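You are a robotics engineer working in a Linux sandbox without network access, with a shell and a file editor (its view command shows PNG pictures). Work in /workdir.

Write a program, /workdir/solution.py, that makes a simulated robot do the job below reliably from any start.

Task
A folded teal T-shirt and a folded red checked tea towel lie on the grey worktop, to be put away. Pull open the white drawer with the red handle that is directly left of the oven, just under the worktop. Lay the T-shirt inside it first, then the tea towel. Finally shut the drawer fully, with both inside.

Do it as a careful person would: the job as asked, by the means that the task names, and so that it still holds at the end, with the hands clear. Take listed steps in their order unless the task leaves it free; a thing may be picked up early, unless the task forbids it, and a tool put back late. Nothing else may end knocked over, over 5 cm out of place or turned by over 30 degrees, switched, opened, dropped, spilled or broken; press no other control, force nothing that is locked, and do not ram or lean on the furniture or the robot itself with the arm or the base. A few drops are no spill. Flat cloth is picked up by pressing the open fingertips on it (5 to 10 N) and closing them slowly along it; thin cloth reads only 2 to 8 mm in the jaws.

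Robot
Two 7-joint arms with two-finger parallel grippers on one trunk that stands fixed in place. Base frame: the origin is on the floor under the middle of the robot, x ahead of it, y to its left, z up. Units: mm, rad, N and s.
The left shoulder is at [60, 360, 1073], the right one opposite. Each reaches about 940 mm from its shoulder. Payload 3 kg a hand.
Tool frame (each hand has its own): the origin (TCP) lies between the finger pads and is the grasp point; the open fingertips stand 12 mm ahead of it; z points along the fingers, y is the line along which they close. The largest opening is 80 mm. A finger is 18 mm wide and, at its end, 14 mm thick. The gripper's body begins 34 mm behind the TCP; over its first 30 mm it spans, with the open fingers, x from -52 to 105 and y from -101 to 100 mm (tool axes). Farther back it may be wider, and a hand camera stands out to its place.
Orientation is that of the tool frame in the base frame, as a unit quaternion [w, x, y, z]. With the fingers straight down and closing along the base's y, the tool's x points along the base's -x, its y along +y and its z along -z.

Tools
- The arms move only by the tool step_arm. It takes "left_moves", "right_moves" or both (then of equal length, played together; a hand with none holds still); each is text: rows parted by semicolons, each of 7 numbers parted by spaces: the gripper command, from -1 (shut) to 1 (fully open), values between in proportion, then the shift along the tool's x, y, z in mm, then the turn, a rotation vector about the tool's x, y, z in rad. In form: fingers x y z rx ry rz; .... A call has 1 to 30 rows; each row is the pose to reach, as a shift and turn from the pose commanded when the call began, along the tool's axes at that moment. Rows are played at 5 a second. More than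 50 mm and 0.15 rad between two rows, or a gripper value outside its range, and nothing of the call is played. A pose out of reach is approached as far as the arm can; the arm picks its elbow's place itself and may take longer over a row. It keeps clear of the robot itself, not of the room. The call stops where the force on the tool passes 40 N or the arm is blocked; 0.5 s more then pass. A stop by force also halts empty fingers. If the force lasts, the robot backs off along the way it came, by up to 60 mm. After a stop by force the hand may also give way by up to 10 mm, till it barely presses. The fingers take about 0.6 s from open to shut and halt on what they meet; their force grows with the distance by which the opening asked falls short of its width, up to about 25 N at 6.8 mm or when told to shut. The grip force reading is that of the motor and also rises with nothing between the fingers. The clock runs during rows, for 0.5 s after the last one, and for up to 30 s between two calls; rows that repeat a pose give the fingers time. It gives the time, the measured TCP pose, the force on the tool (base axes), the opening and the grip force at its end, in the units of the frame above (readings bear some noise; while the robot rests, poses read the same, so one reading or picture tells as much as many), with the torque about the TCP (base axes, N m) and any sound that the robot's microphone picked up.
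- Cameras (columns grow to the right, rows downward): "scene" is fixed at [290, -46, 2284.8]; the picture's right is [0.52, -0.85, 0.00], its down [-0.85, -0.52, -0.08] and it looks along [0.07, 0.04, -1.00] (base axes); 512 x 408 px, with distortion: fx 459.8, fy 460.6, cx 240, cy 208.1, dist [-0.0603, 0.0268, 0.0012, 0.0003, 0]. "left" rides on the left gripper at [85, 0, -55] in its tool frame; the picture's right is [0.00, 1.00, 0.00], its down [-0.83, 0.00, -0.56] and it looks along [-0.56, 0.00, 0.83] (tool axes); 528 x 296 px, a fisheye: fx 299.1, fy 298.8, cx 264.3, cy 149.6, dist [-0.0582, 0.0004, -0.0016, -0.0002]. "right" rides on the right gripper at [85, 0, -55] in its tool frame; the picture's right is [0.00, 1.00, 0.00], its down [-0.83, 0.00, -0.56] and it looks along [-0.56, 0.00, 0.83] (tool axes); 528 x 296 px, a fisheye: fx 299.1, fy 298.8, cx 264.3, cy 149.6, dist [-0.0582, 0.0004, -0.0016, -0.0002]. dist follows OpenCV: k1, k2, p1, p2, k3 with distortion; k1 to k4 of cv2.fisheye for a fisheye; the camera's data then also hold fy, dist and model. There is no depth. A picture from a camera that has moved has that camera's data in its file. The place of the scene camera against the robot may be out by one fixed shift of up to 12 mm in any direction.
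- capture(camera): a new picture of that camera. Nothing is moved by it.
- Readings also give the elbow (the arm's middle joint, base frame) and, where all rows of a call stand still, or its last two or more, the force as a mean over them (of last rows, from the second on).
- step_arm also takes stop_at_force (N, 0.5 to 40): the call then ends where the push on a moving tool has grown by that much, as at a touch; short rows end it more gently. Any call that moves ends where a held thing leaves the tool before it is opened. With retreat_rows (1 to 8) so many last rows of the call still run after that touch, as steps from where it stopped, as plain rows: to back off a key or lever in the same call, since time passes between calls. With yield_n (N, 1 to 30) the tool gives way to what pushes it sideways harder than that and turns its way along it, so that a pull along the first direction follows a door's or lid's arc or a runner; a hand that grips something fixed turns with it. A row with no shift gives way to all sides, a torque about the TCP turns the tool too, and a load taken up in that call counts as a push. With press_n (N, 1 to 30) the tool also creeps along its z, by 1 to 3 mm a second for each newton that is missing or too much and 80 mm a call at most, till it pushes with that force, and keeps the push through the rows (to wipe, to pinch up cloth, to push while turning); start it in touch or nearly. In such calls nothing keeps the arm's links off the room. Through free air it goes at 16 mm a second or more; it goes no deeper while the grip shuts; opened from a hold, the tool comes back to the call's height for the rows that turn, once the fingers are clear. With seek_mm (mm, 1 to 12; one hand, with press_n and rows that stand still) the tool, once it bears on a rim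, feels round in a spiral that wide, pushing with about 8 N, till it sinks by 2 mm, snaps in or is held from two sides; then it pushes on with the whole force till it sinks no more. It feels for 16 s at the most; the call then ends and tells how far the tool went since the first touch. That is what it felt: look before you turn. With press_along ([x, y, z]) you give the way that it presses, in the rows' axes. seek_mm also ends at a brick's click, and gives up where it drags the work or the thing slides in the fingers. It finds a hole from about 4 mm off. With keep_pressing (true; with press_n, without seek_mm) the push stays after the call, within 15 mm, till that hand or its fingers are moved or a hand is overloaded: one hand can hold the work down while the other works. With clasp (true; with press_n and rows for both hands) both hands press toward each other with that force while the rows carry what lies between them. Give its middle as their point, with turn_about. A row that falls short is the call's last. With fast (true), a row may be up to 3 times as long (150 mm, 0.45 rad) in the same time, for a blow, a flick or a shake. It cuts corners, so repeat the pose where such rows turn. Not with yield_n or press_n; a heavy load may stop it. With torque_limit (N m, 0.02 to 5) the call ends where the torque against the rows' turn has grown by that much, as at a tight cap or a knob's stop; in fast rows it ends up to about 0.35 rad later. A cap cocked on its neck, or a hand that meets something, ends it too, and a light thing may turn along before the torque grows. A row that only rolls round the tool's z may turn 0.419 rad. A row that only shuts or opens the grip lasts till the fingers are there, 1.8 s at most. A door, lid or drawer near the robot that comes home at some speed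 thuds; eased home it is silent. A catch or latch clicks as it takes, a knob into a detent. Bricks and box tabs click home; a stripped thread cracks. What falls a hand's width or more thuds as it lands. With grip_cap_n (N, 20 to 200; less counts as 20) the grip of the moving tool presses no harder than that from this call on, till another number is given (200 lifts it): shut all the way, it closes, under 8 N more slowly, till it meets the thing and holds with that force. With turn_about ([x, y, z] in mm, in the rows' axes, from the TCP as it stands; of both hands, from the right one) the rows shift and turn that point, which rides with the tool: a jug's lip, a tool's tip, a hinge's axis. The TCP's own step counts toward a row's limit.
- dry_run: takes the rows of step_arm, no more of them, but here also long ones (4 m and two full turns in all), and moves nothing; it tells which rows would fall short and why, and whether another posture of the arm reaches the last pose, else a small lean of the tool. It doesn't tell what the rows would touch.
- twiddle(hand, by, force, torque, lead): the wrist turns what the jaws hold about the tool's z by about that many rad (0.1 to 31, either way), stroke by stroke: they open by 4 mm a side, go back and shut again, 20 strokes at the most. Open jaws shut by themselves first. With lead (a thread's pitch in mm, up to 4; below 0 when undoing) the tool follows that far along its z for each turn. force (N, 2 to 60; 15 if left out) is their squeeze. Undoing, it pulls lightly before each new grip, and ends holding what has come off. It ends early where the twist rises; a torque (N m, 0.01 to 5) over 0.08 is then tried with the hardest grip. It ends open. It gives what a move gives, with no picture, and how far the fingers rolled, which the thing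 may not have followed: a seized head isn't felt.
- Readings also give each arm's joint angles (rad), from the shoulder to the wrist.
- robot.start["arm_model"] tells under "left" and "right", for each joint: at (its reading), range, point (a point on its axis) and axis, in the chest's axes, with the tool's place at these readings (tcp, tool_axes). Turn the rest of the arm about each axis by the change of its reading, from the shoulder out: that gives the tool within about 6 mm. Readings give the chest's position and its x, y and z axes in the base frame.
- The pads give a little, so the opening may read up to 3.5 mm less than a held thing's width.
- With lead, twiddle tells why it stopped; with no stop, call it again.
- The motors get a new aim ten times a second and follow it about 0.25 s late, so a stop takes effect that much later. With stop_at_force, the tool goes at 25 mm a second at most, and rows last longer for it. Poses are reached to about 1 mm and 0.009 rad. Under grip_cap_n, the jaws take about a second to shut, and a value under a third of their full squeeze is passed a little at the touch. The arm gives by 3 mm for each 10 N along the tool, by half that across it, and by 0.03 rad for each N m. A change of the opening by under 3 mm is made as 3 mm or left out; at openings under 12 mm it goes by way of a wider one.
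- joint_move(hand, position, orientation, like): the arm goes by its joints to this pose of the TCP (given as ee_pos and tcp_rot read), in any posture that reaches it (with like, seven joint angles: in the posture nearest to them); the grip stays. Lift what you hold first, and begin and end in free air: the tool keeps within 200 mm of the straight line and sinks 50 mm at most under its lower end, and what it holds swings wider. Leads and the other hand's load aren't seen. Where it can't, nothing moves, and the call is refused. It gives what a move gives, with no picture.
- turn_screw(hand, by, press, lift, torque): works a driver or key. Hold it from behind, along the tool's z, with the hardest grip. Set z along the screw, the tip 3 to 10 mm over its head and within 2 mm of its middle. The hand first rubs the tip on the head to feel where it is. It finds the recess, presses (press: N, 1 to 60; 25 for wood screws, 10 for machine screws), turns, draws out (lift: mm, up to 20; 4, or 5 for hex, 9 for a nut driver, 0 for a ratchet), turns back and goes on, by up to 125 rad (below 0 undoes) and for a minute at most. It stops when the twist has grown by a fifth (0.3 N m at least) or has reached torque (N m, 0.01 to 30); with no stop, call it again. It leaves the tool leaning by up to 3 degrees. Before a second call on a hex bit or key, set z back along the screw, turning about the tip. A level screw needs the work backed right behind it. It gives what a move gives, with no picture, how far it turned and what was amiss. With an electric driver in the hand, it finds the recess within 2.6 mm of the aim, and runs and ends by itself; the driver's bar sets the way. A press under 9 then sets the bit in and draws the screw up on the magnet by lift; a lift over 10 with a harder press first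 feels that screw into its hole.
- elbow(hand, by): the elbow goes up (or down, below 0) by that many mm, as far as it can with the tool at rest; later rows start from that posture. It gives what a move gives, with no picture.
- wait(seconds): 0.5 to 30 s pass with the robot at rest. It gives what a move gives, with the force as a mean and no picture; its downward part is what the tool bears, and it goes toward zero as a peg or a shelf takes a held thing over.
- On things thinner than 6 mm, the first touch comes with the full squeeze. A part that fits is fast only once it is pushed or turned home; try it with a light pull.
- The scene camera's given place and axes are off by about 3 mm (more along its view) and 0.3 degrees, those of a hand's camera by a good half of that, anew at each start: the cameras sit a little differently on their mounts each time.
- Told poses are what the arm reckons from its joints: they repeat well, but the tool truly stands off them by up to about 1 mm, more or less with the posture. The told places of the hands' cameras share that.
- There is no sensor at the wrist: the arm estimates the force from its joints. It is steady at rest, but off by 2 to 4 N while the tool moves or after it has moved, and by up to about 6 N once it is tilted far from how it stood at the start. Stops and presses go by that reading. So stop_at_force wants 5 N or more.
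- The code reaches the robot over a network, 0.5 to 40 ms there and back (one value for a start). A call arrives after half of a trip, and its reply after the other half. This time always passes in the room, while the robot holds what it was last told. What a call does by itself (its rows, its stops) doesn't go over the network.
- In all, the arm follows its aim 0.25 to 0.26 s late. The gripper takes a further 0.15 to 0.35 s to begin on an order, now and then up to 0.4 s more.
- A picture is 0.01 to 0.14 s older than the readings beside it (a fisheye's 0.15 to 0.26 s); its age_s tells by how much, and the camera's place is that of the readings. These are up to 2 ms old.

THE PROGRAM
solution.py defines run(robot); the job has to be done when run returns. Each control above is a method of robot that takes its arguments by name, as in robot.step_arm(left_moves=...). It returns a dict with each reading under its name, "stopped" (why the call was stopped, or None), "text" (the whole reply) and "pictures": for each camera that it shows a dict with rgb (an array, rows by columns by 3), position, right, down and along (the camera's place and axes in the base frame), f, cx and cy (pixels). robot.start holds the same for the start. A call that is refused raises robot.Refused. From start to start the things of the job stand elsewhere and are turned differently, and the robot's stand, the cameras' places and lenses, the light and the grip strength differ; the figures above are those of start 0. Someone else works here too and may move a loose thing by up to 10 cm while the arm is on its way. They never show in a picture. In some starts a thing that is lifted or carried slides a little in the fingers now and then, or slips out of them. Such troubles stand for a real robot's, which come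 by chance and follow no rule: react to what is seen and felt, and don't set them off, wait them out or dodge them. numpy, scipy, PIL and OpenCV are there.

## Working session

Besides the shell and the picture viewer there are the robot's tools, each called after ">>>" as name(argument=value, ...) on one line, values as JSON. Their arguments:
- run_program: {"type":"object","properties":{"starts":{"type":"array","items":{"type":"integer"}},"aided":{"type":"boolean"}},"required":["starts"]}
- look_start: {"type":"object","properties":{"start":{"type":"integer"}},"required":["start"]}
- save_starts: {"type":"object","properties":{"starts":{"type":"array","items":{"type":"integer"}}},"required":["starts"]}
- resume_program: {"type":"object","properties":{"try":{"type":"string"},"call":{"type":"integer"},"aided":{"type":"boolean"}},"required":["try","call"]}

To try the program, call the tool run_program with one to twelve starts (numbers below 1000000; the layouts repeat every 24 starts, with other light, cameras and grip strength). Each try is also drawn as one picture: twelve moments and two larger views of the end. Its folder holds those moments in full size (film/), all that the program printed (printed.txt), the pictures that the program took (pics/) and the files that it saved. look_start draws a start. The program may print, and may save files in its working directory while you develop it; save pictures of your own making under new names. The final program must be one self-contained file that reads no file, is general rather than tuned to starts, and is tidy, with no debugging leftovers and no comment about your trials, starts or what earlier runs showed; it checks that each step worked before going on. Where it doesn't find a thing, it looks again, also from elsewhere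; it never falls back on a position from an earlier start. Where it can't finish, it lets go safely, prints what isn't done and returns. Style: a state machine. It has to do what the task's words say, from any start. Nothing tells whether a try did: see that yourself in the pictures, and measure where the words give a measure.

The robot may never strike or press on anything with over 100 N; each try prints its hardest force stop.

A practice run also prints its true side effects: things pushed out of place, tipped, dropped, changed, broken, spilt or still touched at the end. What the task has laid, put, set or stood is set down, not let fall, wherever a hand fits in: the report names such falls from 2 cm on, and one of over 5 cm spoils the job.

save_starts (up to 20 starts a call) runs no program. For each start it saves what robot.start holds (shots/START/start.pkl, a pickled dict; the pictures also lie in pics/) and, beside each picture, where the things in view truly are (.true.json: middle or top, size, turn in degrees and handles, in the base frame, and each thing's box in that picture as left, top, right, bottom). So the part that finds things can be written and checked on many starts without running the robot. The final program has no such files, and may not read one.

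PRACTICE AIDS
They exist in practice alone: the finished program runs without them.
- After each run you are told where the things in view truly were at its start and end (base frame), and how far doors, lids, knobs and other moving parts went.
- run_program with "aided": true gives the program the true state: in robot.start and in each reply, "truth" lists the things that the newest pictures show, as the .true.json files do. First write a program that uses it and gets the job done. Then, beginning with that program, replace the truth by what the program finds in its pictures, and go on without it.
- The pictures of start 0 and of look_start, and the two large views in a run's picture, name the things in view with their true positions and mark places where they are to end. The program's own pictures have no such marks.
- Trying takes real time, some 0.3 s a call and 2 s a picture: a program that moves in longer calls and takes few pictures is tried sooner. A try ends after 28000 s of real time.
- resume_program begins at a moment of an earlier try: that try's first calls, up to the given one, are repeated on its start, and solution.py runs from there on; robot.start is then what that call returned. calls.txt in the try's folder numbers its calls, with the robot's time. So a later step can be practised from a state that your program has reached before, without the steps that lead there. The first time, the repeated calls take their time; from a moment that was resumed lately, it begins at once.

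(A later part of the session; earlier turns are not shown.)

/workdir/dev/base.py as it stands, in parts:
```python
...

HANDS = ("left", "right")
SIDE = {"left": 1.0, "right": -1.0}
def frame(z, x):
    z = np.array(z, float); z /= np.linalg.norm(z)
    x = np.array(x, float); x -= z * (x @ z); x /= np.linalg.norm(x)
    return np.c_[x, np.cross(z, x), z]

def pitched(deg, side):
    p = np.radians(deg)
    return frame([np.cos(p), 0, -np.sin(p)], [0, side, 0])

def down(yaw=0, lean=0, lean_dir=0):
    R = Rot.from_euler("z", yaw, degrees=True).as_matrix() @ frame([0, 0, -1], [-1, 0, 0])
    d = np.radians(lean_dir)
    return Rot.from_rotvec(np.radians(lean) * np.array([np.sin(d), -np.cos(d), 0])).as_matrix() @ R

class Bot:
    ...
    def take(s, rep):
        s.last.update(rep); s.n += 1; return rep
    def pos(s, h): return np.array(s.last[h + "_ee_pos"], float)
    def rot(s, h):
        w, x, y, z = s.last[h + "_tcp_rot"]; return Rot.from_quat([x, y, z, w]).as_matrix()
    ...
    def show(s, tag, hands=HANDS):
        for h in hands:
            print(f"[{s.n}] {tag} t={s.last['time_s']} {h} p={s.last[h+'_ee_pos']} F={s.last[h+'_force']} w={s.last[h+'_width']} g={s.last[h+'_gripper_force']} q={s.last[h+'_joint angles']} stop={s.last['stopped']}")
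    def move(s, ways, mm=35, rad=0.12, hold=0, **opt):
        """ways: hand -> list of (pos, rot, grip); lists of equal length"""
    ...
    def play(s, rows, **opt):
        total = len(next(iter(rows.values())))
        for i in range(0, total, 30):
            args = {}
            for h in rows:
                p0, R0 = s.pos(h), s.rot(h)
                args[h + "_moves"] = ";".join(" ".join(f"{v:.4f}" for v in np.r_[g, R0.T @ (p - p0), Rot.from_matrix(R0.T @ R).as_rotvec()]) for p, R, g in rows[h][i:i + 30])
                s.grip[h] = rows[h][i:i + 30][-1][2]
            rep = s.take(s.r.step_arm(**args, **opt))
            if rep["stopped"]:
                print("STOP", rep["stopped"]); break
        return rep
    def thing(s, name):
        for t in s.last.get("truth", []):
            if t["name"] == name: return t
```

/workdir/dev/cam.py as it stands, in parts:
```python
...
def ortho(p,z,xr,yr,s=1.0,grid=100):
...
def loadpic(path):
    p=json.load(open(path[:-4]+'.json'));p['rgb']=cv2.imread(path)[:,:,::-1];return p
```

View /workdir/runs/003_start0/film.png

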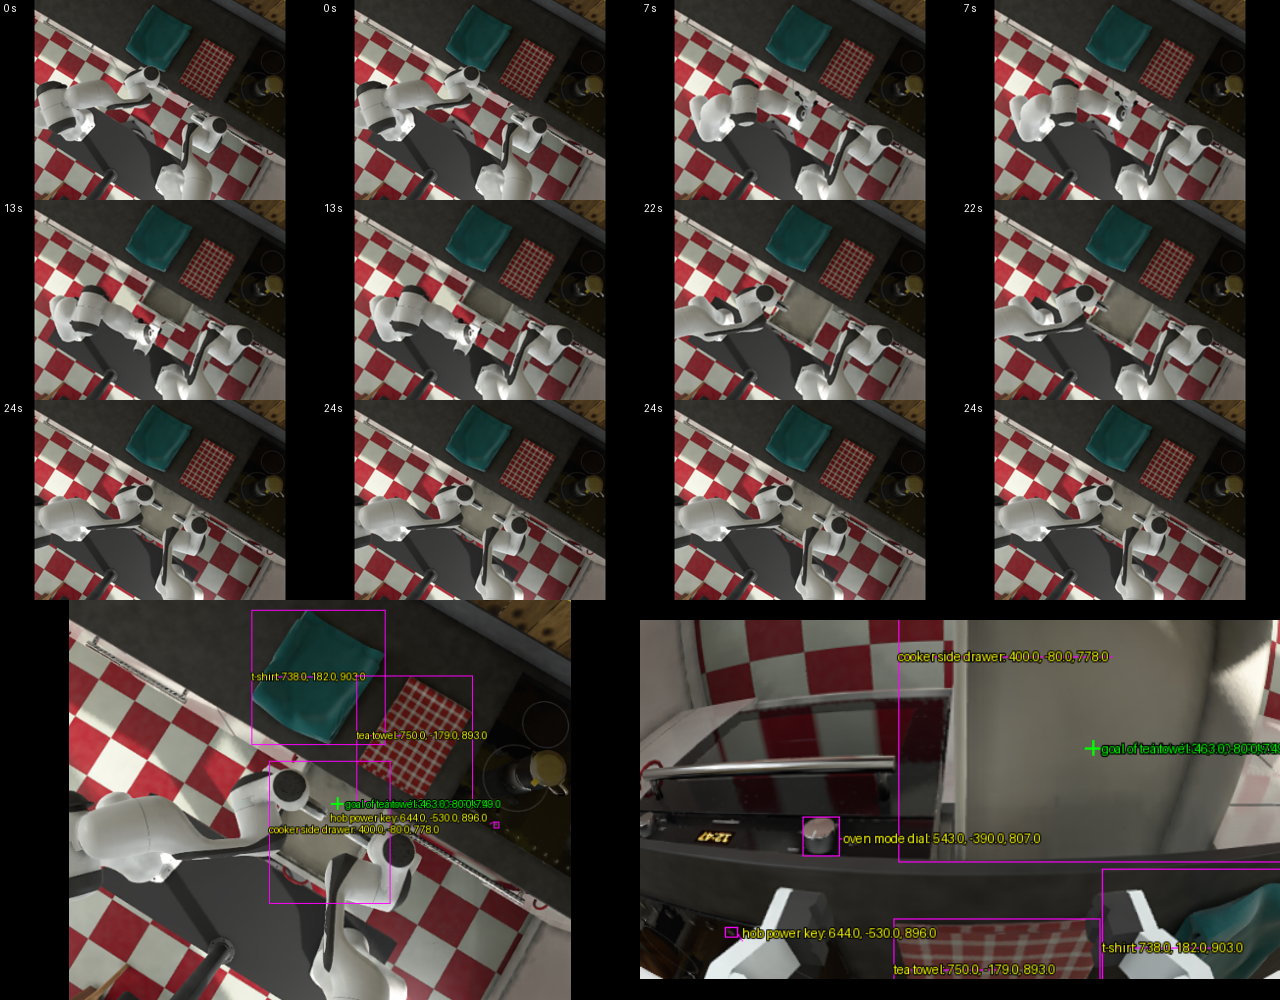

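```bash
cd /workdir/dev; python3 -c "
from cam import *
d='../runs/003_start0/pics/'
L=loadpic(d+'015_left.png');R=loadpic(d+'016_right.png')
r=[]
for z in [749,835]:
  r.append(np.hstack([ortho(p,z,(150,650),(-350,200),0.8,50) for p in (L,R)]))
cv2.imwrite('t.png',np.vstack(r))
"; cat > e2.py <<'E'
def run(robot):
    b = Bot(robot)
    for t in robot.capture(camera="left")["truth"]:
        if "drawer" in t["name"]: print(t)
    print([k for k in dir(robot) if not k.startswith("_")])
E
cat base.py e2.py > ../solution.py
```

```text
(no output)
```

View /workdir/dev/t.png

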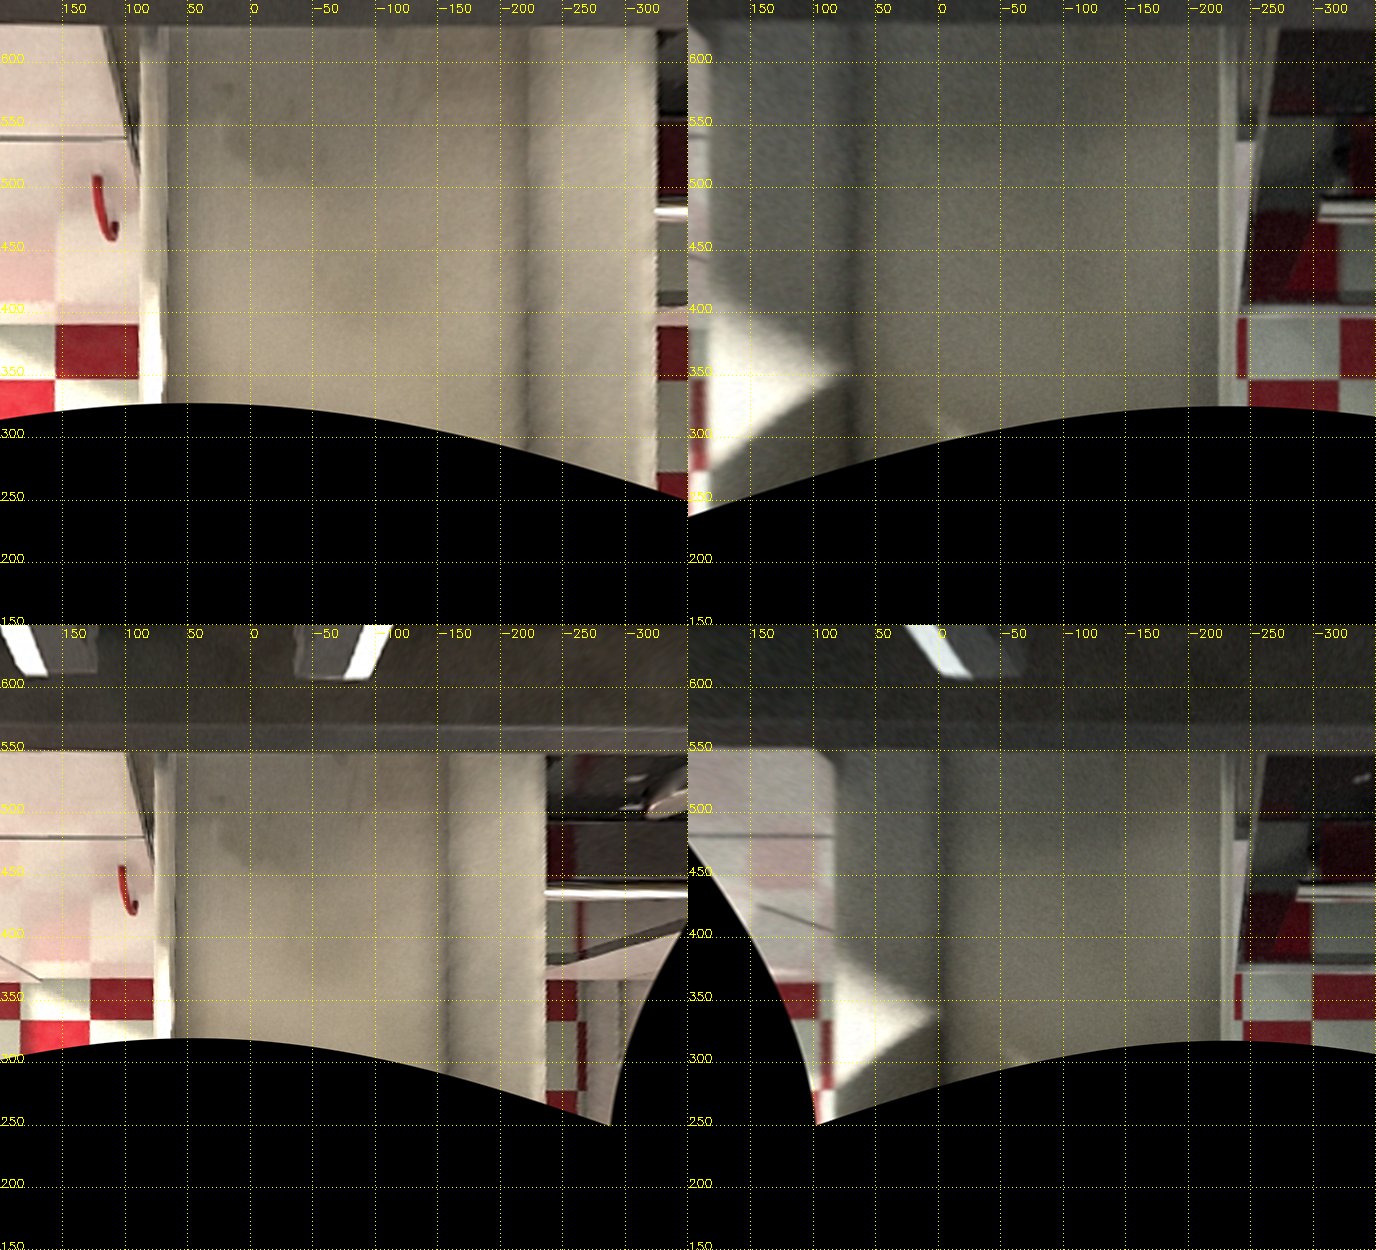

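>>> resume_program(try="runs/003_start0", call=10, aided=true)

```text
start 0: the program ran to its end; ended at 24 s after 1 calls; force stops 0; side effects: none; picture: runs/004_start0/film.png
truly, at the start (base frame, mm): cooker side drawer middle [758.0, -80.0, 778.0], slid to 0.0 (shut 0.0, open 405.0); t-shirt middle [738.0, 182.0, 903.0], its own corners (two of the hem, then the upper outer ends) [[924.0, 137.0, 898.0], [926.0, 226.0, 898.0], [774.0, 116.0, 903.0], [785.0, 246.0, 899.0]], the middle of its top edge [893.0, 181.0, 896.0], 28% lying open; tea towel middle [750.0, -179.0, 893.0], its own corners [[583.0, -64.0, 891.0], [585.0, -69.0, 893.0], [592.0, -68.0, 894.0], [596.0, -68.0, 896.0]], 27% lying open; oven mode dial middle [543.0, -390.0, 807.0], turned to -0.0 degrees (shut 0.0, open 270.0); hob power key middle [644.0, -530.0, 896.0], slid to -0.0 (shut 0.0, open 2.0); hob minus key middle [644.0, -570.0, 896.0], slid to -0.0 (shut 0.0, open 2.0); hob plus key middle [644.0, -610.0, 896.0], slid to -0.0 (shut 0.0, open 2.0); hob one zone key middle [644.0, -670.0, 896.0], slid to -0.0 (shut 0.0, open 2.0); moka pot middle [805.0, -515.0, 940.0], turned -105.0 degrees; moka pot top middle [798.0, -539.0, 1034.0], turned -105.0 degrees; moka pot lid middle [804.0, -516.0, 1087.0], turned to -0.0 degrees (shut 0.0, open 105.0); hob two zone key middle [644.0, -710.0, 896.0], slid to -0.0 (shut 0.0, open 2.0)
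truly, at the end (base frame, mm): cooker side drawer middle [400.0, -80.0, 778.0], slid to 357.9 (shut 0.0, open 405.0); t-shirt middle [738.0, 182.0, 903.0], its own corners (two of the hem, then the upper outer ends) [[924.0, 137.0, 898.0], [926.0, 226.0, 898.0], [774.0, 116.0, 903.0], [785.0, 246.0, 899.0]], the middle of its top edge [893.0, 181.0, 896.0], 28% lying open; cooker side drawer top [463.0, -80.0, 749.0], turned -90.0 degrees; tea towel middle [750.0, -179.0, 893.0], its own corners [[583.0, -64.0, 891.0], [585.0, -69.0, 893.0], [592.0, -68.0, 894.0], [596.0, -68.0, 896.0]], 27% lying open; oven mode dial middle [543.0, -390.0, 807.0], turned to -0.0 degrees (shut 0.0, open 270.0); hob power key middle [644.0, -530.0, 896.0], slid to -0.0 (shut 0.0, open 2.0)
truly, parts that move: cooker side drawer slides from 0 (shut) to 405 (open) mm: 0 at the start, 0 to 357.9 on the way, 357.9 at the end; oven mode dial turns from 0 (shut) to 270 (open) degrees: -0 at the start, -0 to -0 on the way, -0 at the end; hob power key slides from 0 (shut) to 2 (open) mm: -0 at the start, -0 to -0 on the way, -0 at the end; hob minus key slides from 0 (shut) to 2 (open) mm: -0 at the start, -0 to -0 on the way, -0 at the end; hob plus key slides from 0 (shut) to 2 (open) mm: -0 at the start, -0 to -0 on the way, -0 at the end; hob one zone key slides from 0 (shut) to 2 (open) mm: -0 at the start, -0 to -0 on the way, -0 at the end; moka pot lid turns from 0 (shut) to 105 (open) degrees: -0 at the start, -0 to -0 on the way, -0 at the end; hob two zone key slides from 0 (shut) to 2 (open) mm: -0 at the start, -0 to -0 on the way, -0 at the end
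{'name': 'cooker side drawer', 'centre': [400.0, -80.0, 778.0], 'handles': [[165.0, -80.0, 809.0]], 'moves': 'slides', 'axis': [-1.0, 0.0, 0.0], 'now': 357.9, 'shut_open': [0.0, 405.0]}
{'name': 'cooker side drawer', 'top': [463.0, -80.0, 749.0], 'size': [280.0, 463.0], 'yaw': -90.0}
['Refused', 'start']
```

```bash
cd /workdir/dev; cat >> base.py <<'E'
    def open_drawer(b, H):
        b.move({"left": [((H[0] - 130, H[1] + 120, 1080),), ((H[0] - 130, H[1] + 120, 1000), pitched(70, 1)), (H + [-110, 0, 50], pitched(20, 1), 0.2)], "right": [((430, -400, 1100),)] * 3})
        b.move({"left": [(H + [-45, 0, 16],), (H + [2, 0, -1],)]}, mm=20)
        b.move({"left": [(None, None, -1)]}, hold=3)
        b.move({"left": [(H + [-110, 0, 0],), (H + [-220, 0, 0], pitched(45, 1)), ((max(155, H[0] - 398), H[1], H[2]), pitched(45, 1))]}, mm=20)
        b.move({"left": [(None, None, 0.0)]}, hold=2)
        p = b.pos("left")
        b.move({"left": [(p + [-30, 0, 30],), (p + [0, 0, 150],), ((400, 200, 1100), down(), 1)]})
    def snap(b, *cams):
        for c in cams: b.take(b.r.capture(camera=c))
    def cloth(b, tag):
        for n in ("t-shirt", "tea towel"):
            t = b.thing(n)
            if t: print(tag, n, t["centre"], "corners", t["corners"], "top", t["top_z"], "open", t["lies_open"], "own", t["own_corners"])
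E
cat > e3.py <<'E'
def run(robot):
    b = Bot(robot)
    H = np.array([523., -80, 809])
    b.open_drawer(H)
    P = np.array([620., 181, 890])
    b.move({"left": [(P + [0, 0, 90], down())]})
    b.move({"left": [(P + [0, 0, 5],)]}, stop_at_force=6)
    b.show("touch", ["left"]); b.snap("scene", "left")
    b.move({"left": [(None,)]}, hold=3, press_n=8)
    b.show("press", ["left"])
    b.move({"left": [(None, None, g) for g in np.linspace(1, -1, 12)]}, hold=3, press_n=8)
    b.show("closed", ["left"]); b.snap("scene", "left")
    b.move({"left": [(P + [20, 0, 150],)]}, mm=20)
    b.show("lift", ["left"]); b.snap("scene"); b.cloth("lift")
    b.move({"left": [(P + [100, 0, 400],)], "right": [((380, -250, 1150), frame([0.75, 0.4, 0.2], [0, 0, 1]))]}, mm=20, rad=0.08)
    b.show("lift"); b.snap("scene", "right"); b.cloth("lift")
E
cat base.py e3.py > ../solution.py
cat > sheet.py <<'E'
import sys,glob,cv2,numpy as np,os
d=sorted(glob.glob('/workdir/runs/*'))[-1] if len(sys.argv)<2 or sys.argv[1]=='-' else glob.glob('/workdir/runs/'+sys.argv[1]+'*')[0]
fs=[f for f in sorted(glob.glob(d+'/pics/*.png')) if not os.path.basename(f).startswith('000')]
if len(sys.argv)>2: fs=eval('fs['+sys.argv[2]+']')
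n=int(sys.argv[3]) if len(sys.argv)>3 else 3
ims=[]
for f in fs:
    im=cv2.imread(f)
    if im.mean()<70: im=(255*(im/255.)**0.7).astype('u1')
    c=np.zeros((408,528,3),'u1');c[:im.shape[0],:im.shape[1]]=im[:408,:528];cv2.putText(c,os.path.basename(f)[:-4],(5,20),0,0.6,(0,255,255),2);ims.append((c,im.shape[0]))
while len(ims)%n: ims.append((ims[0][0]*0,0))
cv2.imwrite('/workdir/dev/t.png',np.vstack([np.hstack([c[:max(h for _,h in ims[i:i+n])] for c,_ in ims[i:i+n]]) for i in range(0,len(ims),n)]));print(d,len(fs))
E
```

```text
(no output)
```

>>> run_program(starts=[18], aided=true)

```text
start 18: the program crashed; ended at 47 s after 19 calls; force stops 1, the hardest at 40 N; side effects: shirt is still touched; picture: runs/005_start18/film.png
truly, at the start (base frame, mm): cooker side drawer middle [758.0, -80.0, 778.0], slid to 0.0 (shut 0.0, open 405.0); t-shirt middle [738.0, 182.0, 903.0], its own corners (two of the hem, then the upper outer ends) [[924.0, 137.0, 898.0], [926.0, 226.0, 898.0], [774.0, 116.0, 903.0], [785.0, 246.0, 899.0]], the middle of its top edge [893.0, 181.0, 896.0], 28% lying open; tea towel middle [750.0, -179.0, 893.0], its own corners [[583.0, -64.0, 891.0], [585.0, -69.0, 893.0], [592.0, -68.0, 894.0], [596.0, -68.0, 896.0]], 27% lying open; oven mode dial middle [543.0, -390.0, 807.0], turned to 0.0 degrees (shut 0.0, open 270.0); hob power key middle [644.0, -530.0, 896.0], slid to -0.0 (shut 0.0, open 2.0); hob minus key middle [644.0, -570.0, 896.0], slid to -0.0 (shut 0.0, open 2.0); hob plus key middle [644.0, -610.0, 896.0], slid to -0.0 (shut 0.0, open 2.0)
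truly, at the end (base frame, mm): cooker side drawer middle [390.0, -80.0, 778.0], slid to 367.5 (shut 0.0, open 405.0); t-shirt middle [730.0, 182.0, 1034.0], its own corners (two of the hem, then the upper outer ends) [[804.0, 111.0, 898.0], [828.0, 197.0, 898.0], [755.0, 117.0, 947.0], [730.0, 215.0, 941.0]], the middle of its top edge [782.0, 155.0, 997.0], 12% lying open; cooker side drawer top [453.0, -80.0, 749.0], turned -90.0 degrees; tea towel middle [750.0, -179.0, 893.0], its own corners [[583.0, -64.0, 891.0], [585.0, -69.0, 893.0], [592.0, -68.0, 894.0], [596.0, -68.0, 896.0]], 27% lying open; oven mode dial middle [543.0, -390.0, 807.0], turned to 0.0 degrees (shut 0.0, open 270.0); spice jar middle [1100.0, 184.0, 1447.0], turned -81.0 degrees
truly, parts that move: cooker side drawer slides from 0 (shut) to 405 (open) mm: 0 at the start, 0 to 367.5 on the way, 367.5 at the end; oven mode dial turns from 0 (shut) to 270 (open) degrees: 0 at the start, 0 to 0 on the way, 0 at the end; hob power key slides from 0 (shut) to 2 (open) mm: -0 at the start, -0 to -0 on the way, -0 at the end; hob minus key slides from 0 (shut) to 2 (open) mm: -0 at the start, -0 to -0 on the way, -0 at the end; hob plus key slides from 0 (shut) to 2 (open) mm: -0 at the start, -0 to -0 on the way, -0 at the end; hob one zone key slides from 0 (shut) to 2 (open) mm: -0 at the start, -0 to -0 on the way, -0 at the end; moka pot lid turns from 0 (shut) to 105 (open) degrees: -0 at the start, -0 to -0 on the way, -0 at the end; hob two zone key slides from 0 (shut) to 2 (open) mm: -0 at the start, -0 to -0 on the way, -0 at the end
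s are from after the stop); the commanded pose is now the measured one
STOP stopped in row 3 (left hand): the force on the tool changed by as much as was asked; the commanded pose now lies on the row's line, as far along as the tool got
[9] touch t=28.9 left p=[620.7, 179.5, 917.9] F=[0.3, -0.9, 4.0] w=79.9 g=0.1 q=[0.318, 0.318, -0.007, 2.066, 0.014, 0.756, 0.297] stop=stopped in row 3 (left hand): the force on the tool changed by as much as was asked; the commanded pose now lies on the row's line, as far along as the tool got
[12] press t=30.2 left p=[621.1, 180.1, 916.2] F=[0.4, -1.8, 7.5] w=79.9 g=0.0 q=[0.316, 0.321, -0.007, 2.07, 0.017, 0.749, 0.293] stop=None
[13] closed t=39.2 left p=[620.9, 179.6, 911.6] F=[0.1, -1.3, 7.7] w=8.6 g=9.4 q=[0.316, 0.33, -0.007, 2.068, 0.016, 0.74, 0.295] stop=None
[16] lift t=41.1 left p=[639.3, 181.5, 1035.7] F=[0.5, -0.5, -0.1] w=6.8 g=3.2 q=[0.307, 0.206, -0.009, 1.895, 0.007, 1.042, 0.291] stop=None
lift t-shirt [740.0, 186.0, 921.0] corners [[916.0, 32.0, 892.0], [928.0, 323.0, 892.0], [621.0, 312.0, 952.0], [597.0, 78.0, 948.0]] top 1039.0 open 0.24 own [[917.0, 133.0, 898.0], [923.0, 223.0, 898.0], [770.0, 119.0, 904.0], [785.0, 247.0, 899.0]]
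lift tea towel [750.0, -179.0, 893.0] corners [[588.0, -296.0, 891.0], [915.0, -296.0, 891.0], [914.0, -68.0, 892.0], [583.0, -64.0, 891.0]] top 906.0 open 0.27 own [[583.0, -64.0, 891.0], [585.0, -69.0, 893.0], [592.0, -68.0, 894.0], [596.0, -68.0, 896.0]]
Traceback (most recent call last):
  File "solution.py", line 95, in run
    b.move({"left": [(P + [100, 0, 400],)], "right": [((380, -250, 1150), frame([0.75, 0.4, 0.2], [0, 0, 1]))]}, mm=20, rad=0.08)
    ~~~~~~^^^^^^^^^^^^^^^^^^^^^^^^^^^^^^^^^^^^^^^^^^^^^^^^^^^^^^^^^^^^^^^^^^^^^^^^^^^^^^^^^^^^^^^^^^^^^^^^^^^^^^^^^^^^^^^^^^^^^^^
  File "solution.py", line 51, in move
    return s.play(rows, **opt)
           ~~~~~~^^^^^^^^^^^^^
  File "solution.py", line 60, in play
    rep = s.take(s.r.step_arm(**args, **opt))
                 ~~~~~~~~~~~~^^^^^^^^^^^^^^^
Refused: row 1 steps farther than a row can; nothing moved
```

```bash
cd /workdir/dev; python3 sheet.py
```

```text
/workdir/runs/005_start18 5
```

View /workdir/dev/t.png

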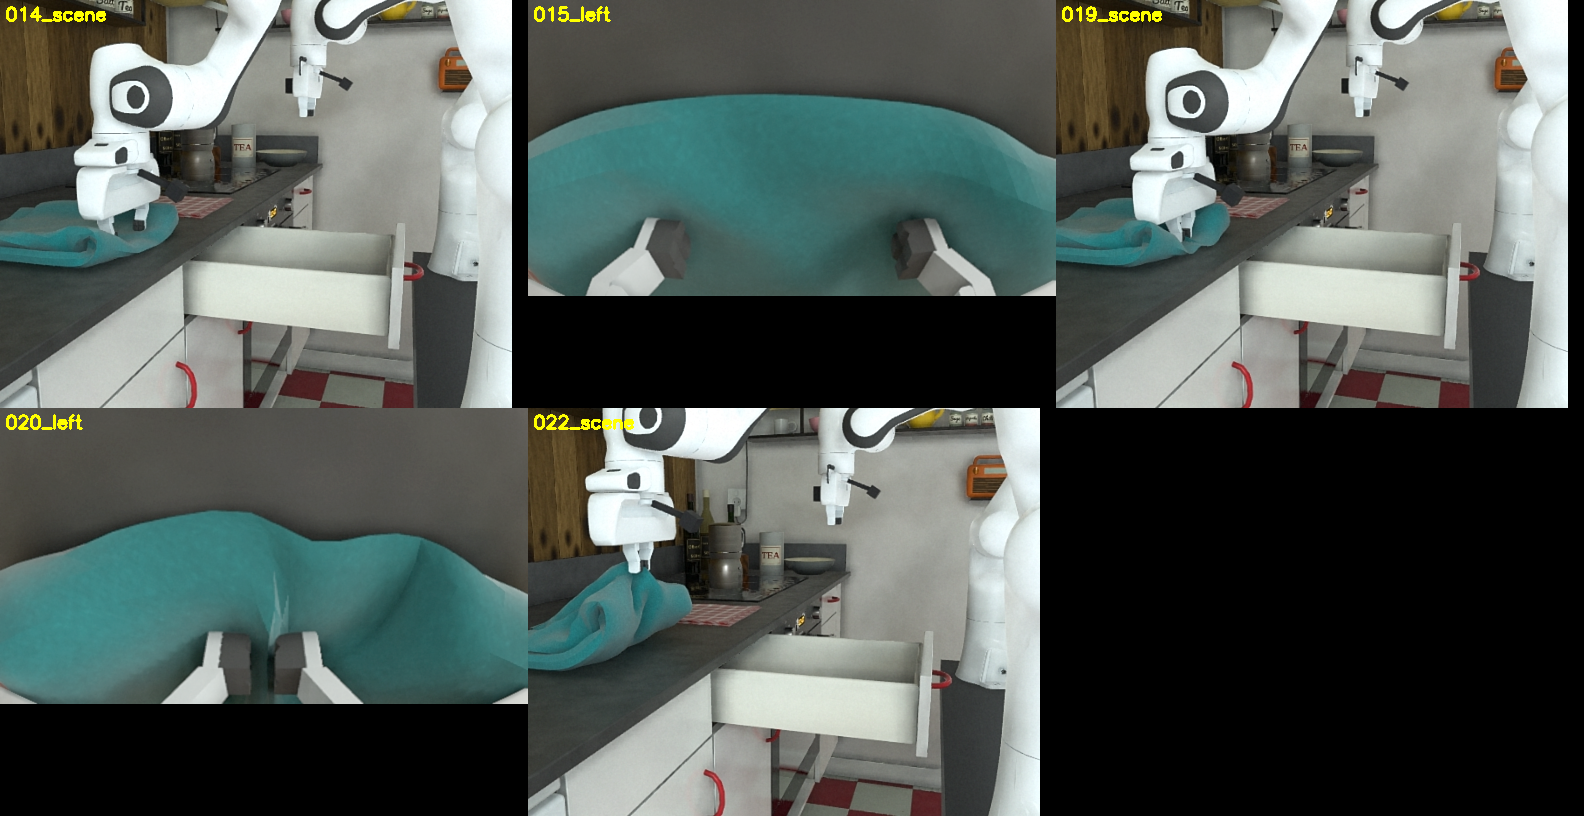

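```bash
cd /workdir/runs/005_start18; head -c 900 printed.txt; cat calls.txt; ls film
```

```text
STOP stopped in row 7 (left hand): the force on the tool passed its limit at 40 N (the readings are from after the stop); the commanded pose is now the measured one
STOP stopped in row 3 (left hand): the force on the tool changed by as much as was asked; the commanded pose now lies on the row's line, as far along as the tool got
[9] touch t=28.9 left p=[620.7, 179.5, 917.9] F=[0.3, -0.9, 4.0] w=79.9 g=0.1 q=[0.318, 0.318, -0.007, 2.066, 0.014, 0.756, 0.297] stop=stopped in row 3 (left hand): the force on the tool changed by as much as was asked; the commanded pose now lies on the row's line, as far along as the tool got
[12] press t=30.2 left p=[621.1, 180.1, 916.2] F=[0.4, -1.8, 7.5] w=79.9 g=0.0 q=[0.316, 0.321, -0.007, 2.07, 0.017, 0.749, 0.293] stop=None
[13] closed t=39.2 left p=[620.9, 179.6, 911.6] F=[0.1, -1.3, 7.7] w=8.6 g=9.4 q=[0.316, 0.33, -0.007, 2.068, 0.016, 0.74, 0.295] s1 6.5 s step_arm
2 7.8 s step_arm
3 9.9 s step_arm
4 12.1 s step_arm
5 16.6 s step_arm
6 18.5 s step_arm
7 23.3 s step_arm
8 25.4 s step_arm
9 28.9 s step_arm
10 28.9 s capture
11 28.9 s capture
12 30.2 s step_arm
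13 39.2 s step_arm
14 39.2 s capture
15 39.2 s capture
16 41.1 s step_arm
17 41.2 s capture
18 47.3 s step_arm
00_0s.png
01_7s.png
02_12s.png
03_19s.png
04_25s.png
05_29s.png
06_29s.png
07_39s.png
08_39s.png
09_41s.png
10_47s.png
11_47s.png
```

View /workdir/runs/005_start18/film.png

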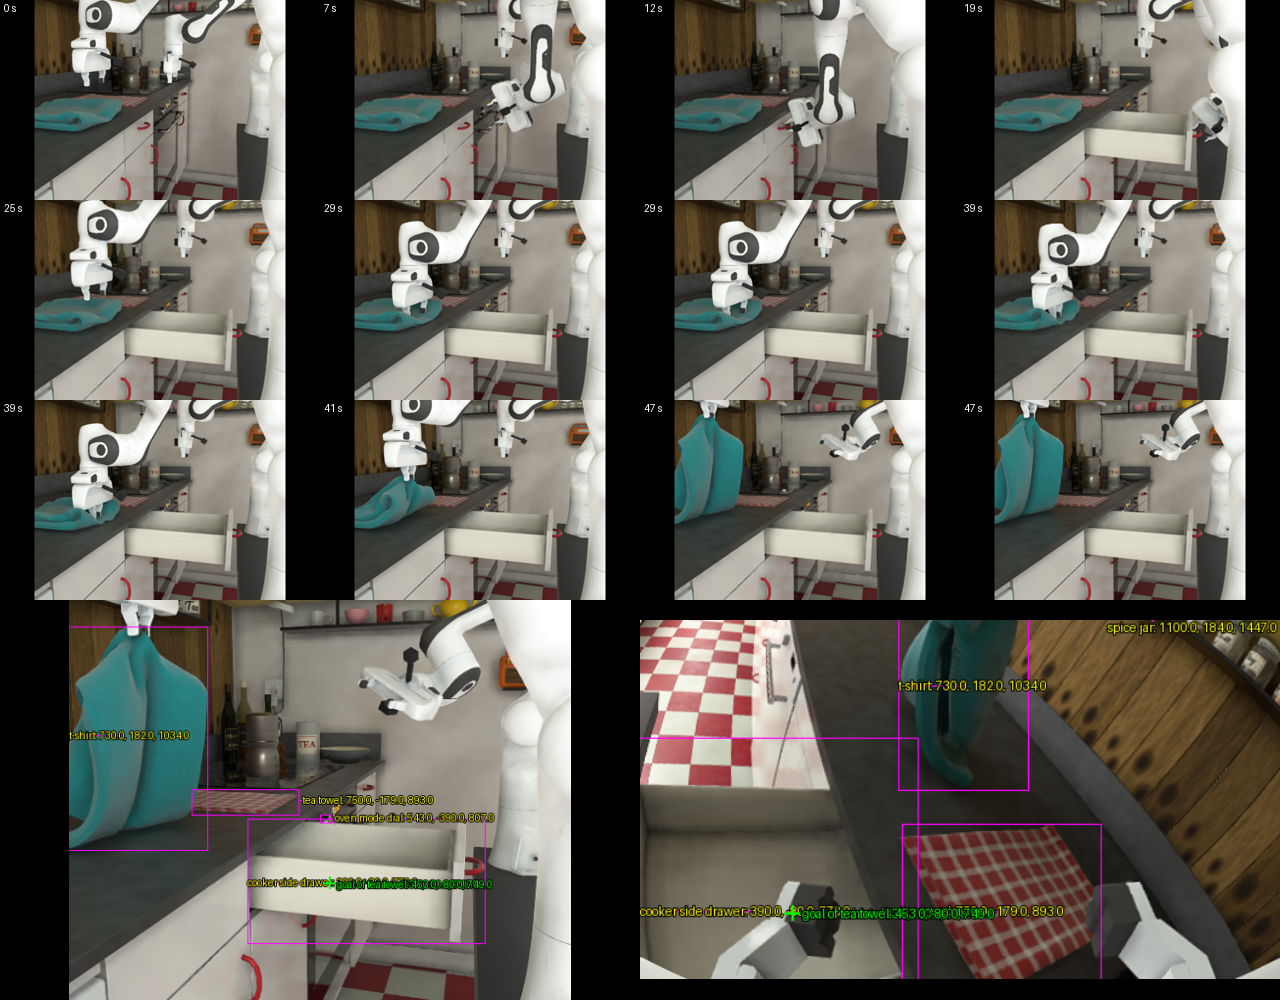

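```bash
cd /workdir/dev; python3 - <<'E'
s=open('base.py').read()
s=s.replace("pitched(20, 1), 0.2","pitched(10, 1), 0.1").replace("H + [-110, 0, 50]","H + [-110, 0, 30]").replace("H + [-45, 0, 16]","H + [-45, 0, 8]")
s=s.replace("""            rep = s.take(s.r.step_arm(**args, **opt))
""","""            t0 = time.time(); ts = s.last["time_s"]
            rep = s.take(s.r.step_arm(**args, **opt))
            if VERB: print("   call", s.n, "real %.0f sim %.1f" % (time.time() - t0, rep["time_s"] - ts))
            for h in rows:
                e = np.linalg.norm(s.pos(h) - rows[h][i:i + 30][-1][0]); a = Rot.from_matrix(s.rot(h).T @ rows[h][i:i + 30][-1][1]).magnitude()
                if (e > 8 or a > 0.05) and not rep["stopped"] and not opt:
                    print("SHORT", h, round(e), round(a, 2), rep["text"][:200].split("time_s")[0]); return rep
""").replace('HANDS = (','VERB = False\nHANDS = (').replace('print("STOP", rep["stopped"])','print("STOP", rep["stopped"][:70])').replace("stop={s.last['stopped']}","")
s=s.replace("""        for n in ("t-shirt", "tea towel"):
            t = b.thing(n)
            if t: print(tag, n, t["centre"], "corners", t["corners"], "top", t["top_z"], "open", t["lies_open"], "own", t["own_corners"])""","""        I = lambda a: str(np.array(a).round().astype(int).tolist()).replace(" ", "")
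        for n in b.watch:
            t = b.thing(n)
            if t: print(tag, n, I(t["centre"]), "corners", I(t["corners"]), "top", t["top_z"], "open", t["lies_open"], "own", I(t["own_corners"]))
    watch = ["t-shirt"]""")
open('base.py','w').write(s)
E
cat > e4.py <<'E'
def run(robot):
    b = Bot(robot); t0 = time.time()
    across = robot.start["left_ee_pos"][0] > 600
    H = np.array([523., -80, 809])
    b.open_drawer(H)
    if across: P, R, L = np.array([612., 181, 890]), down(-90, 8, 0), 380
    else: P, R, L = np.array([600., 181, 890]), down(0, 10, 0), 420
    b.move({"left": [(P + [0, 0, 90], R), (P + [0, 0, 62], R)], "right": [((380, -400, 1080), down(90, 25, 90))] * 2})
    b.move({"left": [(P + [0, 0, 5],)]}, stop_at_force=6)
    b.show("touch", ["left"])
    b.move({"left": [(None,)]}, hold=2, press_n=8)
    b.move({"left": [(None, None, g) for g in np.linspace(1, -1, 6)[1:]]}, hold=1, press_n=8)
    b.show("closed", ["left"]); b.snap("scene", "left")
    R = down(-90 if across else 0)
    b.move({"left": [(P + [20, 0, 150], R), (P + [80, 0, L + 30],)]}, mm=35)
    b.show("lift", ["left"]); b.snap("scene", "right"); b.cloth("lift")
    b.move({"left": [((620, -80, 890 + L + 30),), ((465, -80, 890 + L + 30),)]}, mm=30)
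    b.snap("scene", "right"); b.cloth("over")
    b.move({"left": [((465, -80, 749 + L - 30),)]}, mm=30)
    b.snap("scene", "right"); b.cloth("touch")
    b.move({"left": [((420, -80, 749 + L - 110),), ((380, -80, 749 + 200),)]}, mm=25)
    b.snap("scene", "right"); b.cloth("half")
    b.move({"left": [((290, -80, 840),)]}, mm=25)
    b.show("down", ["left"]); b.snap("scene", "right"); b.cloth("down")
    b.move({"left": [(None, None, 0.3)]})
    b.move({"left": [((290, -80, 940),), ((330, 200, 1050), down(-90, 20, -90))]}, mm=45)
    b.snap("scene", "right", "left"); b.cloth("end")
    print("real", t0, time.time())
E
cat base.py e4.py > ../solution.py
```

```text
(no output)
```

>>> run_program(starts=[18,0], aided=true)

```text
start 18: the program ran to its end; ended at 53 s after 33 calls; force stops 0; side effects: none; picture: runs/006_start18/film.png
truly, at the start (base frame, mm): cooker side drawer middle [758.0, -80.0, 778.0], slid to 0.0 (shut 0.0, open 405.0); t-shirt middle [738.0, 182.0, 903.0], its own corners (two of the hem, then the upper outer ends) [[924.0, 137.0, 898.0], [926.0, 226.0, 898.0], [774.0, 116.0, 903.0], [785.0, 246.0, 899.0]], the middle of its top edge [893.0, 181.0, 896.0], 28% lying open; tea towel middle [750.0, -179.0, 893.0], its own corners [[583.0, -64.0, 891.0], [585.0, -69.0, 893.0], [592.0, -68.0, 894.0], [596.0, -68.0, 896.0]], 27% lying open; oven mode dial middle [543.0, -390.0, 807.0], turned to 0.0 degrees (shut 0.0, open 270.0); hob power key middle [644.0, -530.0, 896.0], slid to -0.0 (shut 0.0, open 2.0); hob minus key middle [644.0, -570.0, 896.0], slid to -0.0 (shut 0.0, open 2.0); hob plus key middle [644.0, -610.0, 896.0], slid to -0.0 (shut 0.0, open 2.0)
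truly, at the end (base frame, mm): cooker side drawer middle [392.0, -80.0, 778.0], slid to 366.3 (shut 0.0, open 405.0); t-shirt middle [402.0, -51.0, 777.0], its own corners (two of the hem, then the upper outer ends) [[560.0, 3.0, 766.0], [509.0, 12.0, 803.0], [458.0, -80.0, 765.0], [489.0, -4.0, 765.0]], the middle of its top edge [490.0, -33.0, 772.0], 21% lying open; cooker side drawer top [454.0, -80.0, 749.0], turned -90.0 degrees; tea towel middle [750.0, -179.0, 893.0], its own corners [[583.0, -64.0, 891.0], [585.0, -69.0, 893.0], [591.0, -68.0, 894.0], [596.0, -68.0, 896.0]], 27% lying open; oven mode dial middle [543.0, -390.0, 807.0], turned to 0.0 degrees (shut 0.0, open 270.0)
truly, parts that move: cooker side drawer slides from 0 (shut) to 405 (open) mm: 0 at the start, 0 to 366.3 on the way, 366.3 at the end; oven mode dial turns from 0 (shut) to 270 (open) degrees: 0 at the start, 0 to 0 on the way, 0 at the end; hob power key slides from 0 (shut) to 2 (open) mm: -0 at the start, -0 to -0 on the way, -0 at the end; hob minus key slides from 0 (shut) to 2 (open) mm: -0 at the start, -0 to -0 on the way, -0 at the end; hob plus key slides from 0 (shut) to 2 (open) mm: -0 at the start, -0 to -0 on the way, -0 at the end; hob one zone key slides from 0 (shut) to 2 (open) mm: -0 at the start, -0 to -0 on the way, -0 at the end; moka pot lid turns from 0 (shut) to 105 (open) degrees: -0 at the start, -0 to -0 on the way, -0 at the end; hob two zone key slides from 0 (shut) to 2 (open) mm: -0 at the start, -0 to -0 on the way, -0 at the end
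STOP stopped in row 2 (left hand): the force on the tool changed by as much
[9] touch t=30.9 left p=[612.7, 180.4, 910.6] F=[0.2, 1.4, 1.9] w=79.9 g=0.1 q=[0.387, 0.272, -0.068, 2.204, -0.061, 0.532, -1.196] 
[11] closed t=36.4 left p=[614.2, 180.8, 910.5] F=[3.1, -1.1, 8.8] w=7.9 g=24.8 q=[0.377, 0.274, -0.061, 2.206, -0.051, 0.517, -1.21] 
[14] lift t=39.6 left p=[692.9, 178.1, 1294.7] F=[-0.9, -0.9, -1.5] w=7.2 g=22.1 q=[0.295, 0.557, -0.028, 0.677, 0.009, 1.916, -1.299] 
lift t-shirt [696,180,1131] corners [[634,86,1173],[786,109,1018],[790,249,1034],[645,301,1260]] top 1313.0 open 0.1 own [[687,135,892],[682,170,918],[744,135,1118],[694,225,1069]]
SHORT left 265 0.0 
over t-shirt [672,89,1121] corners [[778,27,1018],[766,143,1031],[616,207,1248],[606,5,1147]] top 1314.0 open 0.1 own [[628,38,892],[670,158,891],[717,33,1093],[669,130,1037]]
touch t-shirt [515,-29,959] corners [[442,-161,1026],[673,-111,900],[591,176,919],[388,22,1007]] top 1117.0 open 0.19 own [[612,25,905],[591,176,919],[556,-53,905],[568,23,923]]
half t-shirt [461,-37,883] corners [[376,-169,877],[631,-112,904],[539,188,892],[321,24,885]] top 967.0 open 0.21 own [[568,19,919],[545,179,912],[511,-60,906],[516,18,917]]
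[26] down t=48.4 left p=[290.4, -79.9, 840.2] F=[0.1, -1.6, 0.7] w=7.2 g=22.1 q=[0.874, 0.281, 0.199, 2.405, -0.122, 0.471, -0.396] 
down t-shirt [401,-50,778] corners [[279,-162,776],[555,-167,769],[536,64,753],[252,34,792]] top 859.0 open 0.2 own [[560,2,766],[509,12,804],[458,-80,765],[489,-4,765]]
end t-shirt [402,-51,777] corners [[280,-163,775],[557,-170,762],[537,63,776],[251,35,790]] top 856.0 open 0.21 own [[560,3,766],[509,12,803],[458,-80,765],[489,-4,765]]
real 1798548817.6254048 1798549212.9324872

start 0: the program ran to its end; ended at 49 s after 32 calls; force stops 0; side effects: none; picture: runs/006_start0/film.png
truly, at the start (base frame, mm): cooker side drawer middle [758.0, -80.0, 778.0], slid to 0.0 (shut 0.0, open 405.0); t-shirt middle [738.0, 182.0, 903.0], its own corners (two of the hem, then the upper outer ends) [[924.0, 137.0, 898.0], [926.0, 226.0, 898.0], [774.0, 116.0, 903.0], [785.0, 246.0, 899.0]], the middle of its top edge [893.0, 181.0, 896.0], 28% lying open; tea towel middle [750.0, -179.0, 893.0], its own corners [[583.0, -64.0, 891.0], [585.0, -69.0, 893.0], [592.0, -68.0, 894.0], [596.0, -68.0, 896.0]], 27% lying open; oven mode dial middle [543.0, -390.0, 807.0], turned to -0.0 degrees (shut 0.0, open 270.0); hob power key middle [644.0, -530.0, 896.0], slid to -0.0 (shut 0.0, open 2.0); hob minus key middle [644.0, -570.0, 896.0], slid to -0.0 (shut 0.0, open 2.0); hob plus key middle [644.0, -610.0, 896.0], slid to -0.0 (shut 0.0, open 2.0); hob one zone key middle [644.0, -670.0, 896.0], slid to -0.0 (shut 0.0, open 2.0); moka pot middle [805.0, -515.0, 940.0], turned -105.0 degrees; moka pot top middle [798.0, -539.0, 1034.0], turned -105.0 degrees; moka pot lid middle [804.0, -516.0, 1087.0], turned to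 -0.0 degrees (shut 0.0, open 105.0); hob two zone key middle [644.0, -710.0, 896.0], slid to -0.0 (shut 0.0, open 2.0)
truly, at the end (base frame, mm): cooker side drawer middle [391.0, -80.0, 778.0], slid to 366.7 (shut 0.0, open 405.0); t-shirt middle [463.0, -8.0, 815.0], its own corners (two of the hem, then the upper outer ends) [[518.0, 114.0, 891.0], [576.0, 125.0, 904.0], [539.0, -66.0, 895.0], [535.0, 8.0, 792.0]], the middle of its top edge [497.0, -76.0, 782.0], 21% lying open; cooker side drawer top [454.0, -80.0, 749.0], turned -90.0 degrees; tea towel middle [750.0, -179.0, 893.0], its own corners [[583.0, -65.0, 891.0], [585.0, -69.0, 893.0], [591.0, -68.0, 894.0], [597.0, -69.0, 896.0]], 27% lying open; oven mode dial middle [543.0, -390.0, 807.0], turned to -0.0 degrees (shut 0.0, open 270.0); hob power key middle [644.0, -530.0, 896.0], slid to -0.0 (shut 0.0, open 2.0); hob minus key middle [644.0, -570.0, 896.0], slid to -0.0 (shut 0.0, open 2.0); hob plus key middle [644.0, -610.0, 896.0], slid to -0.0 (shut 0.0, open 2.0); hob one zone key middle [644.0, -670.0, 896.0], slid to -0.0 (shut 0.0, open 2.0); moka pot lid middle [804.0, -516.0, 1087.0], turned to -0.0 degrees (shut 0.0, open 105.0); moka pot top middle [798.0, -539.0, 1034.0], turned -105.0 degrees; hob two zone key middle [644.0, -710.0, 896.0], slid to -0.0 (shut 0.0, open 2.0)
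truly, parts that move: cooker side drawer slides from 0 (shut) to 405 (open) mm: 0 at the start, 0 to 366.7 on the way, 366.7 at the end; oven mode dial turns from 0 (shut) to 270 (open) degrees: -0 at the start, -0 to -0 on the way, -0 at the end; hob power key slides from 0 (shut) to 2 (open) mm: -0 at the start, -0 to -0 on the way, -0 at the end; hob minus key slides from 0 (shut) to 2 (open) mm: -0 at the start, -0 to -0 on the way, -0 at the end; hob plus key slides from 0 (shut) to 2 (open) mm: -0 at the start, -0 to -0 on the way, -0 at the end; hob one zone key slides from 0 (shut) to 2 (open) mm: -0 at the start, -0 to -0 on the way, -0 at the end; moka pot lid turns from 0 (shut) to 105 (open) degrees: -0 at the start, -0 to -0 on the way, -0 at the end; hob two zone key slides from 0 (shut) to 2 (open) mm: -0 at the start, -0 to -0 on the way, -0 at the end
STOP stopped in row 2 (left hand): the force on the tool changed by as much
[8] touch t=26.9 left p=[600.7, 179.9, 915.4] F=[-0.5, -0.6, 1.7] w=80.0 g=0.1 q=[0.386, 0.229, -0.059, 2.271, -0.105, 0.473, 0.414] 
[10] closed t=32.2 left p=[601.6, 180.1, 907.6] F=[-0.5, -1.3, 6.8] w=1.9 g=24.8 q=[0.384, 0.248, -0.059, 2.267, -0.105, 0.461, 0.414] 
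SHORT left 18 0.01 
[13] lift t=35.5 left p=[677.9, 179.8, 1322.6] F=[-0.4, 0.6, -2.2] w=1.8 g=24.8 q=[0.297, 0.621, -0.033, 0.48, 0.017, 2.044, 0.274] 
lift t-shirt [700,178,1082] corners [[772,73,1024],[853,162,1051],[694,286,1168],[596,195,900]] top 1319.0 open 0.1 own [[605,148,892],[740,206,892],[688,100,1043],[728,204,995]]
SHORT left 319 0.0 
over t-shirt [696,163,1079] corners [[776,60,1023],[850,155,1051],[686,269,892],[592,172,1141]] top 1318.0 open 0.1 own [[599,147,892],[735,202,892],[691,83,1038],[724,186,990]]
touch t-shirt [571,35,949] corners [[471,-81,1126],[706,-50,924],[639,236,904],[497,138,928]] top 1138.0 open 0.19 own [[566,127,892],[685,182,892],[664,59,891],[623,78,891]]
half t-shirt [554,32,913] corners [[387,-81,936],[698,-60,920],[635,236,904],[434,82,856]] top 1004.0 open 0.23 own [[565,127,891],[682,183,892],[663,62,891],[620,78,891]]
[25] down t=43.7 left p=[288.9, -80.0, 840.3] F=[0.2, 1.4, 0.4] w=1.8 g=24.6 q=[0.819, 0.283, 0.255, 2.407, -0.161, 0.469, 1.203] 
down t-shirt [471,9,865] corners [[527,-137,936],[612,140,901],[564,201,905],[296,-80,827]] top 969.0 open 0.2 own [[523,118,891],[612,140,901],[580,-2,913],[547,44,891]]
end t-shirt [463,-8,815] corners [[522,-183,808],[576,125,904],[510,181,905],[276,-63,763]] top 953.0 open 0.21 own [[518,114,891],[576,125,904],[539,-66,895],[535,8,792]]
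real 1798548814.7337182 1798549140.7753985
```

```bash
cd /workdir/dev; ls ../runs; python3 sheet.py 006 : 4; cp t.png t1.png; python3 sheet.py 007 : 4
```

```text
003_start0
004_start0
005_start18
006_start0
006_start18
/workdir/runs/006_start0 15
Traceback (most recent call last):
  File "/workdir/dev/sheet.py", line 2, in <module>
    d=sorted(glob.glob('/workdir/runs/*'))[-1] if len(sys.argv)<2 or sys.argv[1]=='-' else glob.glob('/workdir/runs/'+sys.argv[1]+'*')[0]
                                                                                           ~~~~~~~~~~~~~~~~~~~~~~~~~~~~~~~~~~~~~~~~~~~^^^
IndexError: list index out of range
```

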